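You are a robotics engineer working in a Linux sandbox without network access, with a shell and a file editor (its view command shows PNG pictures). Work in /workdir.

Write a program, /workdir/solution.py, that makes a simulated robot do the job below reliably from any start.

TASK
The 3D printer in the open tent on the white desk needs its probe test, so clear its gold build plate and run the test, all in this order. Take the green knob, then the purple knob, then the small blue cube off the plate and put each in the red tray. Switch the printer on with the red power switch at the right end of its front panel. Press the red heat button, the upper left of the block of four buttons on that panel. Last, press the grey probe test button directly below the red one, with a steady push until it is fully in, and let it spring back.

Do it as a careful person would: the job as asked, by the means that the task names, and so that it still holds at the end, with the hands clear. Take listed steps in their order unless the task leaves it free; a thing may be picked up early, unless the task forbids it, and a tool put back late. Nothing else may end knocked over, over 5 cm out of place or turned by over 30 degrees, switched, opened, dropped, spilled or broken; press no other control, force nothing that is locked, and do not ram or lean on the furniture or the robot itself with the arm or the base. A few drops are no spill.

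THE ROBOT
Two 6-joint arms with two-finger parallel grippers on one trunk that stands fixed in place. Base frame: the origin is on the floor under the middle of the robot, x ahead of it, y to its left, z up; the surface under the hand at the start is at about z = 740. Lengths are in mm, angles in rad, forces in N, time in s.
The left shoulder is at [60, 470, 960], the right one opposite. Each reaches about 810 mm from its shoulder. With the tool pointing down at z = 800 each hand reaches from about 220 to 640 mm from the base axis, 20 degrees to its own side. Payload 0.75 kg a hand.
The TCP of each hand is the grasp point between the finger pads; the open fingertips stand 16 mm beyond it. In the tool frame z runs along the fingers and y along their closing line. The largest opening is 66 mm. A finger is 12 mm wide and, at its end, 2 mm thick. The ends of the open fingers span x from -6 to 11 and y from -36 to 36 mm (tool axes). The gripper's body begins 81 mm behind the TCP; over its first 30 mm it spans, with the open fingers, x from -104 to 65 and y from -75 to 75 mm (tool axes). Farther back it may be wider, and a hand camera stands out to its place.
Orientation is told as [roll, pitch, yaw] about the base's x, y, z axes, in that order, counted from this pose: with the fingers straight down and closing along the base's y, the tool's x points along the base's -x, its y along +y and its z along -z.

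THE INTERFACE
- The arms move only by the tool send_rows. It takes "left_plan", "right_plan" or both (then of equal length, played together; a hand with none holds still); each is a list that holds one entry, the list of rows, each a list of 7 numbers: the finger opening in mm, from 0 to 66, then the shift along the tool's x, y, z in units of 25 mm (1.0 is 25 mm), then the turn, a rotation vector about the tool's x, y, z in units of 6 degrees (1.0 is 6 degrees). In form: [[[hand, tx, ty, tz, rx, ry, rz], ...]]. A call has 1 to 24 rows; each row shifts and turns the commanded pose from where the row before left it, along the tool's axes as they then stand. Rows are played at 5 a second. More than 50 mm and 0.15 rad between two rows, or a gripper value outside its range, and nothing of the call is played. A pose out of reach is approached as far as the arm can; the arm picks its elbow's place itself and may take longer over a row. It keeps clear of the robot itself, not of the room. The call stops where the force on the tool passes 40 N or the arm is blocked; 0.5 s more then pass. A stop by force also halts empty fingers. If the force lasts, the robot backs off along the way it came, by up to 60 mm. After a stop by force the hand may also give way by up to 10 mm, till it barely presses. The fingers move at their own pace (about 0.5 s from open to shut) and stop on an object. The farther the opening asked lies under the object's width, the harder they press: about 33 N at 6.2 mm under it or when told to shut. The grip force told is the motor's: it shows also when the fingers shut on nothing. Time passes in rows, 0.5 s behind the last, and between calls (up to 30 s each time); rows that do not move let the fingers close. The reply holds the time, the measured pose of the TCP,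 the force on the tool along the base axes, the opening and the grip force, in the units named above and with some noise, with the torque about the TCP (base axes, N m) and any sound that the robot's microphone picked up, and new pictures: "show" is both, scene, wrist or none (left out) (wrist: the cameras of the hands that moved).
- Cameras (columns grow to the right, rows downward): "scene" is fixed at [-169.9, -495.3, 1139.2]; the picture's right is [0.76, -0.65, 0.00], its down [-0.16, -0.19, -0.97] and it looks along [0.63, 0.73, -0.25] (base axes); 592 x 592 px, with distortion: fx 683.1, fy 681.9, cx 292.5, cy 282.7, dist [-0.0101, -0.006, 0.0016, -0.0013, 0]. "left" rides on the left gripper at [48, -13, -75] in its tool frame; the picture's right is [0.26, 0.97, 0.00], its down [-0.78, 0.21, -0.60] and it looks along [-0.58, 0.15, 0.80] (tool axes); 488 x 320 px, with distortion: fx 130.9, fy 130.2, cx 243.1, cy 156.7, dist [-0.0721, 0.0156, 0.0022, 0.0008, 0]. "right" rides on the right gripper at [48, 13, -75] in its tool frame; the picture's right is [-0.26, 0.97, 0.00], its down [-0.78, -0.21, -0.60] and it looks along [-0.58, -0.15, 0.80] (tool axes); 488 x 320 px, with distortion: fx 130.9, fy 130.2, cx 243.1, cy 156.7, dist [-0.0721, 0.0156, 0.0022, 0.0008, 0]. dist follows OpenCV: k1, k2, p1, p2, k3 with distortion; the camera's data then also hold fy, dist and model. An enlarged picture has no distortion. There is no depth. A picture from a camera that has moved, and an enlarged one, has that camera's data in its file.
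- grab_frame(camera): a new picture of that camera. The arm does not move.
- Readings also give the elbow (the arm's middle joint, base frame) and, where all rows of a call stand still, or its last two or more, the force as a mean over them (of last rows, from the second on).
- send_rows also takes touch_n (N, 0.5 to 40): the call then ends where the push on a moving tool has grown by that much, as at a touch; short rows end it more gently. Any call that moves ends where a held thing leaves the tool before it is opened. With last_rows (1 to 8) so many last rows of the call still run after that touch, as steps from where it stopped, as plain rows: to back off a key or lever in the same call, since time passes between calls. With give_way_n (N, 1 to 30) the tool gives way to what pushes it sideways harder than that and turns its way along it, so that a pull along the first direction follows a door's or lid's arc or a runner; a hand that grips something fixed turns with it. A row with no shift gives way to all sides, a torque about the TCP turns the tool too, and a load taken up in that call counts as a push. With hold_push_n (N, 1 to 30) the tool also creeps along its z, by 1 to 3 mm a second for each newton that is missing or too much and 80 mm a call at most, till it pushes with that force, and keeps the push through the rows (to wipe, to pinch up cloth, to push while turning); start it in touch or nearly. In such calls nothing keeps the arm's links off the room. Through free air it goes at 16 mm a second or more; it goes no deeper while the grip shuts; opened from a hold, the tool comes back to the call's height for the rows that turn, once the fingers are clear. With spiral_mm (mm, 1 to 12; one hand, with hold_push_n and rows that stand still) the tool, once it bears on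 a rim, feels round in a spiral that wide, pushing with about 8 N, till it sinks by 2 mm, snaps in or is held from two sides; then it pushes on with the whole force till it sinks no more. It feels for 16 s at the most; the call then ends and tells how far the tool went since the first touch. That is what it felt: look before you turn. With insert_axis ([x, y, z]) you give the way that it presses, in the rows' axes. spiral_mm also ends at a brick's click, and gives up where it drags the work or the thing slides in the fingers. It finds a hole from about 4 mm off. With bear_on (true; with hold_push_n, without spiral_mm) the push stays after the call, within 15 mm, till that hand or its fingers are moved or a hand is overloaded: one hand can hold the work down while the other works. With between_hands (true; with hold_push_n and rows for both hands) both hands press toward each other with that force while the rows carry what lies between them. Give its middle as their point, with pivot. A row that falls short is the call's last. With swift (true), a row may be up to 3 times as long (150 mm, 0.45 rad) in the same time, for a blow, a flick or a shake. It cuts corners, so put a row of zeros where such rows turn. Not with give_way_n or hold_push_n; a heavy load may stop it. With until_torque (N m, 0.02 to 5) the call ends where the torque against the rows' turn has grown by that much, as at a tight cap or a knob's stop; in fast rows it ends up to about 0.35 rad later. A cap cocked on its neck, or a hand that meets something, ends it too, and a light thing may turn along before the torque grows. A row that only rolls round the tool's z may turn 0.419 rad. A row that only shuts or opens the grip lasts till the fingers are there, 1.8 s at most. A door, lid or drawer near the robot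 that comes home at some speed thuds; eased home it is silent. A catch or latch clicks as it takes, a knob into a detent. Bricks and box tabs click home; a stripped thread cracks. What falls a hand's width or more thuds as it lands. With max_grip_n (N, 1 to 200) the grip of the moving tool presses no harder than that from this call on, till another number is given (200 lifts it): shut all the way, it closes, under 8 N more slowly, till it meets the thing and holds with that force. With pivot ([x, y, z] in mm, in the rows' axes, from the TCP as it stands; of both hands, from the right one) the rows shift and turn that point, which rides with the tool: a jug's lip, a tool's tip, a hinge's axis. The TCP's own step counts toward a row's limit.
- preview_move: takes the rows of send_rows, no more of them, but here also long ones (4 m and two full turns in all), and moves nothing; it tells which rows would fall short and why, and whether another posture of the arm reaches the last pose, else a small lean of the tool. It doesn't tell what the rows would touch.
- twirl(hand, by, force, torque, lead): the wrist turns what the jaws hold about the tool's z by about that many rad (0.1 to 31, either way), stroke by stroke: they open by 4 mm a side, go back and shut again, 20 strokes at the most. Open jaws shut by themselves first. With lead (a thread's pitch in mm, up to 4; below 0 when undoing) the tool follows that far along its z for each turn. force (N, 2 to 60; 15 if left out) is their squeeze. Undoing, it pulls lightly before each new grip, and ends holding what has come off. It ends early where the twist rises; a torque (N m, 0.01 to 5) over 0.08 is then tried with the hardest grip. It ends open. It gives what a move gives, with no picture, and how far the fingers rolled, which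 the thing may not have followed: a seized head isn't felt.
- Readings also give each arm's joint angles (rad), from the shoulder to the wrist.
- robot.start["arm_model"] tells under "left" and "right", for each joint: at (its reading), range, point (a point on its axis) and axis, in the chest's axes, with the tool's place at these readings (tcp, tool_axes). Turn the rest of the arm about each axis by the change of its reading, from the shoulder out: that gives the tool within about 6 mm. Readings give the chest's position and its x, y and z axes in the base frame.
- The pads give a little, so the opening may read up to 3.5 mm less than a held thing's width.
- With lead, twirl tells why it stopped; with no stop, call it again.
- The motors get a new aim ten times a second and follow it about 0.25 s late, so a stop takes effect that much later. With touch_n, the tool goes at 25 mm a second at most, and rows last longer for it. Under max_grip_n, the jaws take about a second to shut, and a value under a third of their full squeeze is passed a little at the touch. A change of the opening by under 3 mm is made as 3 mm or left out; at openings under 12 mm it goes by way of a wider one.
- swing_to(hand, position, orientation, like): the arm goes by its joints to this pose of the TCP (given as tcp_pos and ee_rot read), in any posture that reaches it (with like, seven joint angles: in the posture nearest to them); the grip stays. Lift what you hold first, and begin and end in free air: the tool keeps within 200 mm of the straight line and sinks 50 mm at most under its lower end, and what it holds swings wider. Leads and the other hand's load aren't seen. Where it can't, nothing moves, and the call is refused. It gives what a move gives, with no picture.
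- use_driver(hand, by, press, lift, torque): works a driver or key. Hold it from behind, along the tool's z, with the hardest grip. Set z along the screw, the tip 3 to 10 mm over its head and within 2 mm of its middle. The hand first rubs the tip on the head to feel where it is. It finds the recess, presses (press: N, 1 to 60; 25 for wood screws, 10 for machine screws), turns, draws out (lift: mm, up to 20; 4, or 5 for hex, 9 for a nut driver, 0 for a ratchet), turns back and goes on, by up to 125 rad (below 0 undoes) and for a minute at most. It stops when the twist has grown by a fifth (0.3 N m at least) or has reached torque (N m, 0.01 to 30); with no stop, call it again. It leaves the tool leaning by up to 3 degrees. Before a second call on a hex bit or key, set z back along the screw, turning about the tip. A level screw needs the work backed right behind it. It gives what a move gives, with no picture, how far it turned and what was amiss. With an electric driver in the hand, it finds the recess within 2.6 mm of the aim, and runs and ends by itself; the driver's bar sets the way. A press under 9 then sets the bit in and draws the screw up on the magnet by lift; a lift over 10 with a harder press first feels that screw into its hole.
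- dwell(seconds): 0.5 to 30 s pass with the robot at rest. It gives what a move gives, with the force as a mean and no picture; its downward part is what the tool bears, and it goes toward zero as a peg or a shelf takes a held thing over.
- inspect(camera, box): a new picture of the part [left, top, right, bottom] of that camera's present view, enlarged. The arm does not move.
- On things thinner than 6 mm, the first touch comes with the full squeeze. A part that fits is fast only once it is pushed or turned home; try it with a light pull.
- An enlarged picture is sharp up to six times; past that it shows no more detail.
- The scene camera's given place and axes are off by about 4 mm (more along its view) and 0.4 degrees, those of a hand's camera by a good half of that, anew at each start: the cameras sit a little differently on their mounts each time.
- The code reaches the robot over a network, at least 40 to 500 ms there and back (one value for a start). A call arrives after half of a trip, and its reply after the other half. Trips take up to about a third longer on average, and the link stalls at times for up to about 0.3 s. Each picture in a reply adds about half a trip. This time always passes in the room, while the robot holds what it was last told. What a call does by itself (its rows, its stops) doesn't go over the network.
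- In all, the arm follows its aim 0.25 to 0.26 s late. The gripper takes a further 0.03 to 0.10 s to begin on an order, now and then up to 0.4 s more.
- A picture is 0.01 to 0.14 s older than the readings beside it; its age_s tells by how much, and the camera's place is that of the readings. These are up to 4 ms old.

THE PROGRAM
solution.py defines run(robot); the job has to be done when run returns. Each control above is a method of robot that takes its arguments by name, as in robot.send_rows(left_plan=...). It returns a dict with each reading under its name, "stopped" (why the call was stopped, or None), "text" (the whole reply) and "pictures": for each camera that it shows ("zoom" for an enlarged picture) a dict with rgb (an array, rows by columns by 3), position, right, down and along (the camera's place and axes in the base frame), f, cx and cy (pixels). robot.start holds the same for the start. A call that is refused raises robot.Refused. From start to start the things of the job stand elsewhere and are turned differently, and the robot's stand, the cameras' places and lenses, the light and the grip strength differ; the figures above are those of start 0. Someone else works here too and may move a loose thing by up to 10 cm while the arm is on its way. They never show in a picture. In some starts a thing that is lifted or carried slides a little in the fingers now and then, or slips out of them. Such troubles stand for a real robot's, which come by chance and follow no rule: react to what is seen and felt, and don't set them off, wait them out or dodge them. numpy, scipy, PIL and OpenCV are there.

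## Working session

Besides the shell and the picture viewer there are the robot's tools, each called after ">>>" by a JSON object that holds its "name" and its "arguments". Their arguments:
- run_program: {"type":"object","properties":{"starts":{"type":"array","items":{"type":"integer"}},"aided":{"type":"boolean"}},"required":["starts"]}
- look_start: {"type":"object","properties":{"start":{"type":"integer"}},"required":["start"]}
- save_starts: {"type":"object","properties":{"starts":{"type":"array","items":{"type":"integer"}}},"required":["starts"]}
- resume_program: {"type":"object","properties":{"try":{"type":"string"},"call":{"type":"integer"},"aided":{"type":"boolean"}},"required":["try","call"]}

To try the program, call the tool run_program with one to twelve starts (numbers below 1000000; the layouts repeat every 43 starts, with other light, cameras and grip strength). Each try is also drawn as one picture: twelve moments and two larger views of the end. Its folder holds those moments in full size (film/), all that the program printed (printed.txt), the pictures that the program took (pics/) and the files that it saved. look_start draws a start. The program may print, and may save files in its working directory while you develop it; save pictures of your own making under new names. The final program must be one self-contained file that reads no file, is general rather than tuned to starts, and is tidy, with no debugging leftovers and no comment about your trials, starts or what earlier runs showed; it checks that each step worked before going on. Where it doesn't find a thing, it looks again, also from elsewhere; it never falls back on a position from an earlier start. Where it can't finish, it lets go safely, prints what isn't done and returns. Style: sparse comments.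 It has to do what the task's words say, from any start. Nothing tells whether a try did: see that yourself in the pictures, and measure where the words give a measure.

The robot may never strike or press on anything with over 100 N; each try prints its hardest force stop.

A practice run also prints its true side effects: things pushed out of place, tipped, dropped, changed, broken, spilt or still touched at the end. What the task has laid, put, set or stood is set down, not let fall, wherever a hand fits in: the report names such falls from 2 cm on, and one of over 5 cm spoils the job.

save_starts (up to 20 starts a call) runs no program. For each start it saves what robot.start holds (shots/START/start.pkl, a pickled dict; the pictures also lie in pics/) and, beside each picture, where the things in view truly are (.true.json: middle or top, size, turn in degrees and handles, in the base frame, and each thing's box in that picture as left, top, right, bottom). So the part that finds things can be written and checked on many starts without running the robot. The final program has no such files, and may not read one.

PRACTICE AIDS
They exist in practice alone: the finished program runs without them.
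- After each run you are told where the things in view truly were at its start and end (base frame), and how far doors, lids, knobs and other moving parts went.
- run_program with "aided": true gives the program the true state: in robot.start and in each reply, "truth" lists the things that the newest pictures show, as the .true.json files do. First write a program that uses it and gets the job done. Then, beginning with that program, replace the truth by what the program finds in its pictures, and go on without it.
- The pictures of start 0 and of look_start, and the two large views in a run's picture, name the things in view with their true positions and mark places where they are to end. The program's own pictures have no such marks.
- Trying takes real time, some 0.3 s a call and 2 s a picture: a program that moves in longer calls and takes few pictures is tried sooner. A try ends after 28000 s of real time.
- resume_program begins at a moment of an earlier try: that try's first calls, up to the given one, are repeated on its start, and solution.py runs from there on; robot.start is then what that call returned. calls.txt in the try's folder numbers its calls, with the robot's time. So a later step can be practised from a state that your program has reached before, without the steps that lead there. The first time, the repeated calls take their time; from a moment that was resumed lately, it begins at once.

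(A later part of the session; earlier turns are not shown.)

View /tmp/v.png

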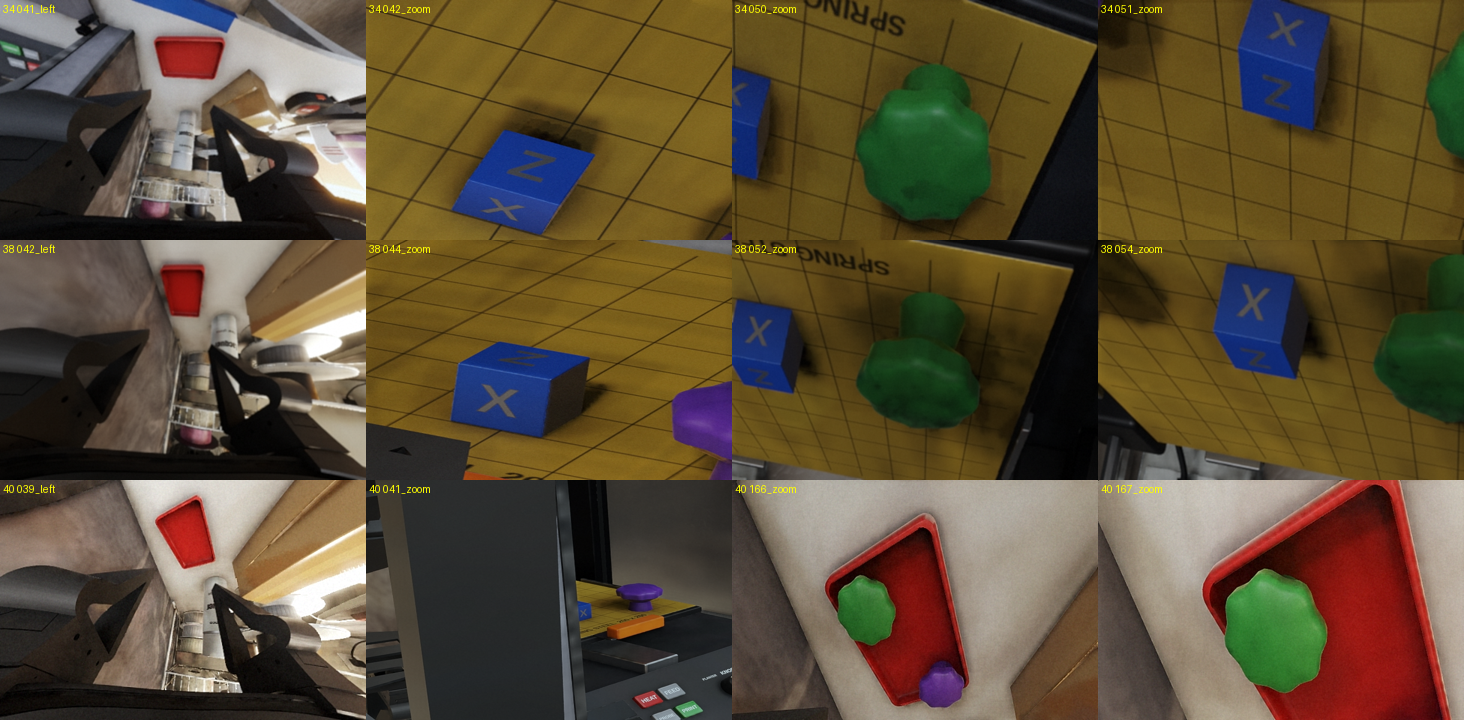

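```bash
cd /workdir && python - <<'EOF'
from PIL import Image, ImageDraw
import numpy as np
sets={34:['050_zoom','059_zoom','060_zoom','065_zoom'],38:['052_zoom','065_zoom','067_zoom','071_zoom'],40:['052_zoom','179_zoom','180_right','181_zoom']}
rows=[]
for s,ns in sets.items():
    t=[]
    for n in ns:
        im=Image.open(f'runs/021_start{s}/pics/{n}.png').convert('RGB').resize((366,240)); ImageDraw.Draw(im).text((3,3),f'{s} {n}',fill=(255,255,0)); t.append(np.array(im))
    rows.append(np.hstack(t))
Image.fromarray(np.vstack(rows)).save('/tmp/v.png')
EOF
grep -nE "^\s*#|print\(|open\(|pickle|truth|start [0-9]|TODO|debug" solution.py | cut -c1-170; python -m pyflakes solution.py 2>&1 | head; md5sum solution.py runs/021_start33/solution.py
```

```text
12:# Arms: joints are waist, shoulder, elbow, forearm roll, wrist pitch, wrist roll.
23:# Printer frame: origin on the desk in the middle of the tent's door, x into the tent, z up.
46:# The cartons, the spray can and the spools left of the tent, as far forward as the desk lets them stand.
54:# Where a thing can lie, as x and y limits and a height: plate, its handle, its rail, printer, hem, tent floor, desk.
197:# Shapes. Panel axes: x to the right, y up the slope, z out of the panel.
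202:# The shades of each colour, the plain one first: a range of hue in degrees, the least saturation and the least chroma.
224:# Loose things, by the last word of their names: outlines about their middles and the ways they can rest.
478:        # Under a part's top, its sides may be too dark to show their colour.
569:        # How far the command has to lead each joint against its friction, going down and going up.
979:# At the limit of reach a part is held nearer the fingertips: depths are its distances beyond the TCP, with their costs.
987:# Where one hand can leave a part for the other, and where to look for a thing that is lost (printer frame).
1225:            # The second look is nearly level and in the hand's shadow, so it counts for less and may show nothing.
1329:                print(f"Trying again, as {trouble}.")
1382:            print(f"Lifting off, as {trouble}.")
1446:                print(f"The {side} arm stays where it is, as {trouble}.")
1461:            print(f"Stopped, as {trouble}. Not done: {', '.join(label for label, _ in steps[i:])}.")
1464:        print("All done.")
python3.13: No module named pyflakes
9488c8db2b30436df0cf8b06ec3fc793  solution.py
9488c8db2b30436df0cf8b06ec3fc793  runs/021_start33/solution.py
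```

View /tmp/v.png

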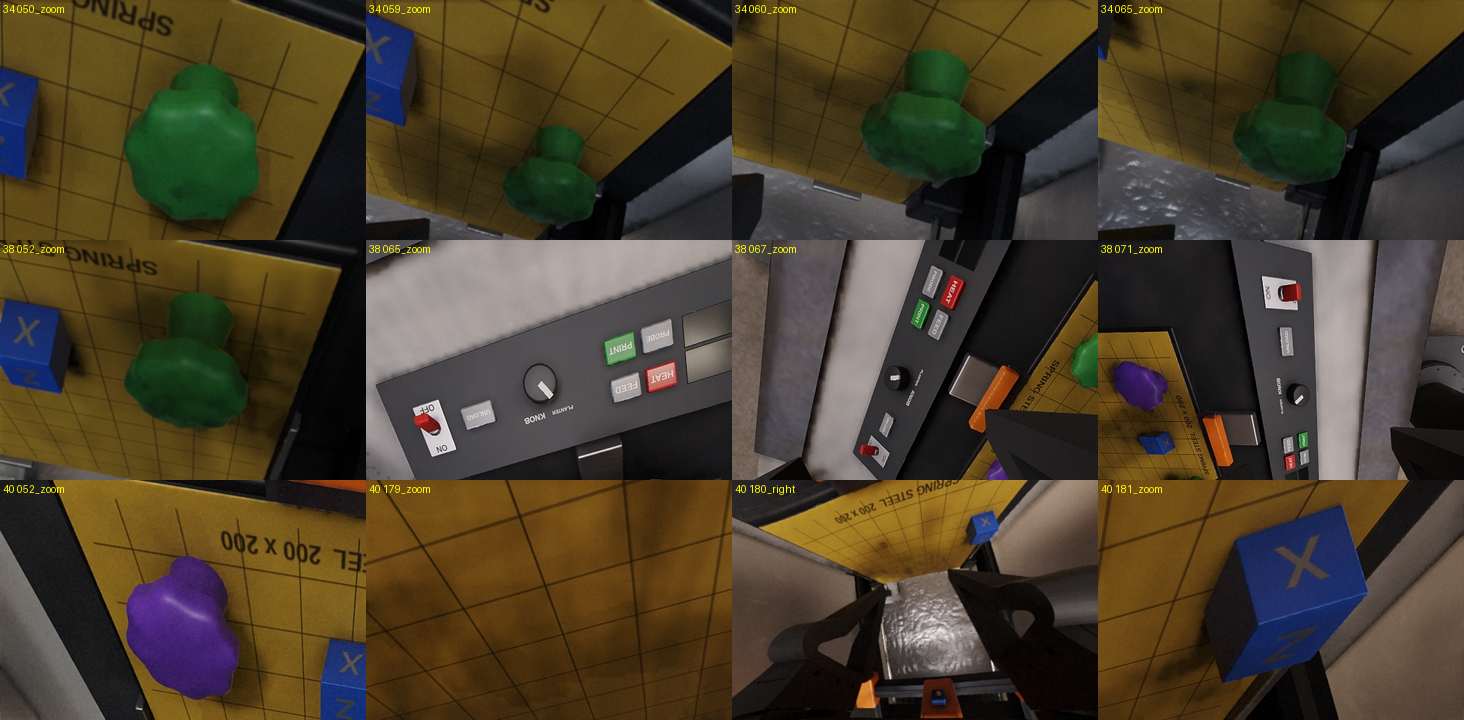

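```bash
cd /workdir && python - <<'EOF'
from PIL import Image, ImageDraw
import numpy as np
t=[]
for n in ['052_zoom','088_zoom','089_zoom','092_zoom']:
    im=Image.open(f'runs/021_start38/pics/{n}.png').convert('RGB').resize((366,240)); ImageDraw.Draw(im).text((3,3),f'38 {n}',fill=(255,255,0)); t.append(np.array(im))
Image.fromarray(np.hstack(t)).save('/tmp/v.png')
EOF
```

```text
(no output)
```

View /tmp/v.png

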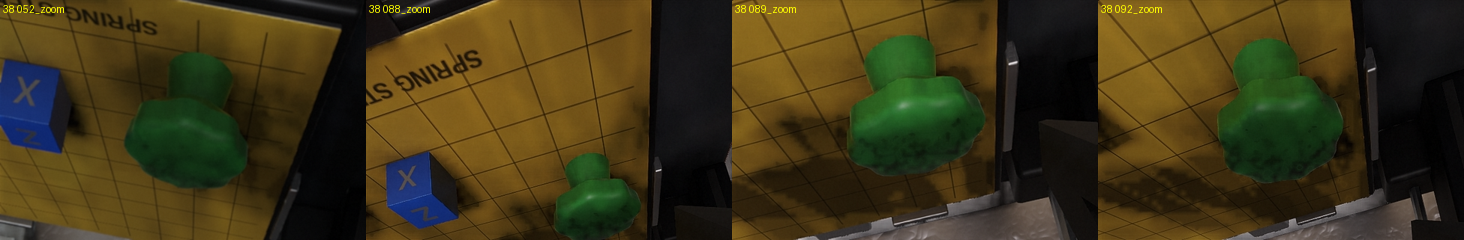

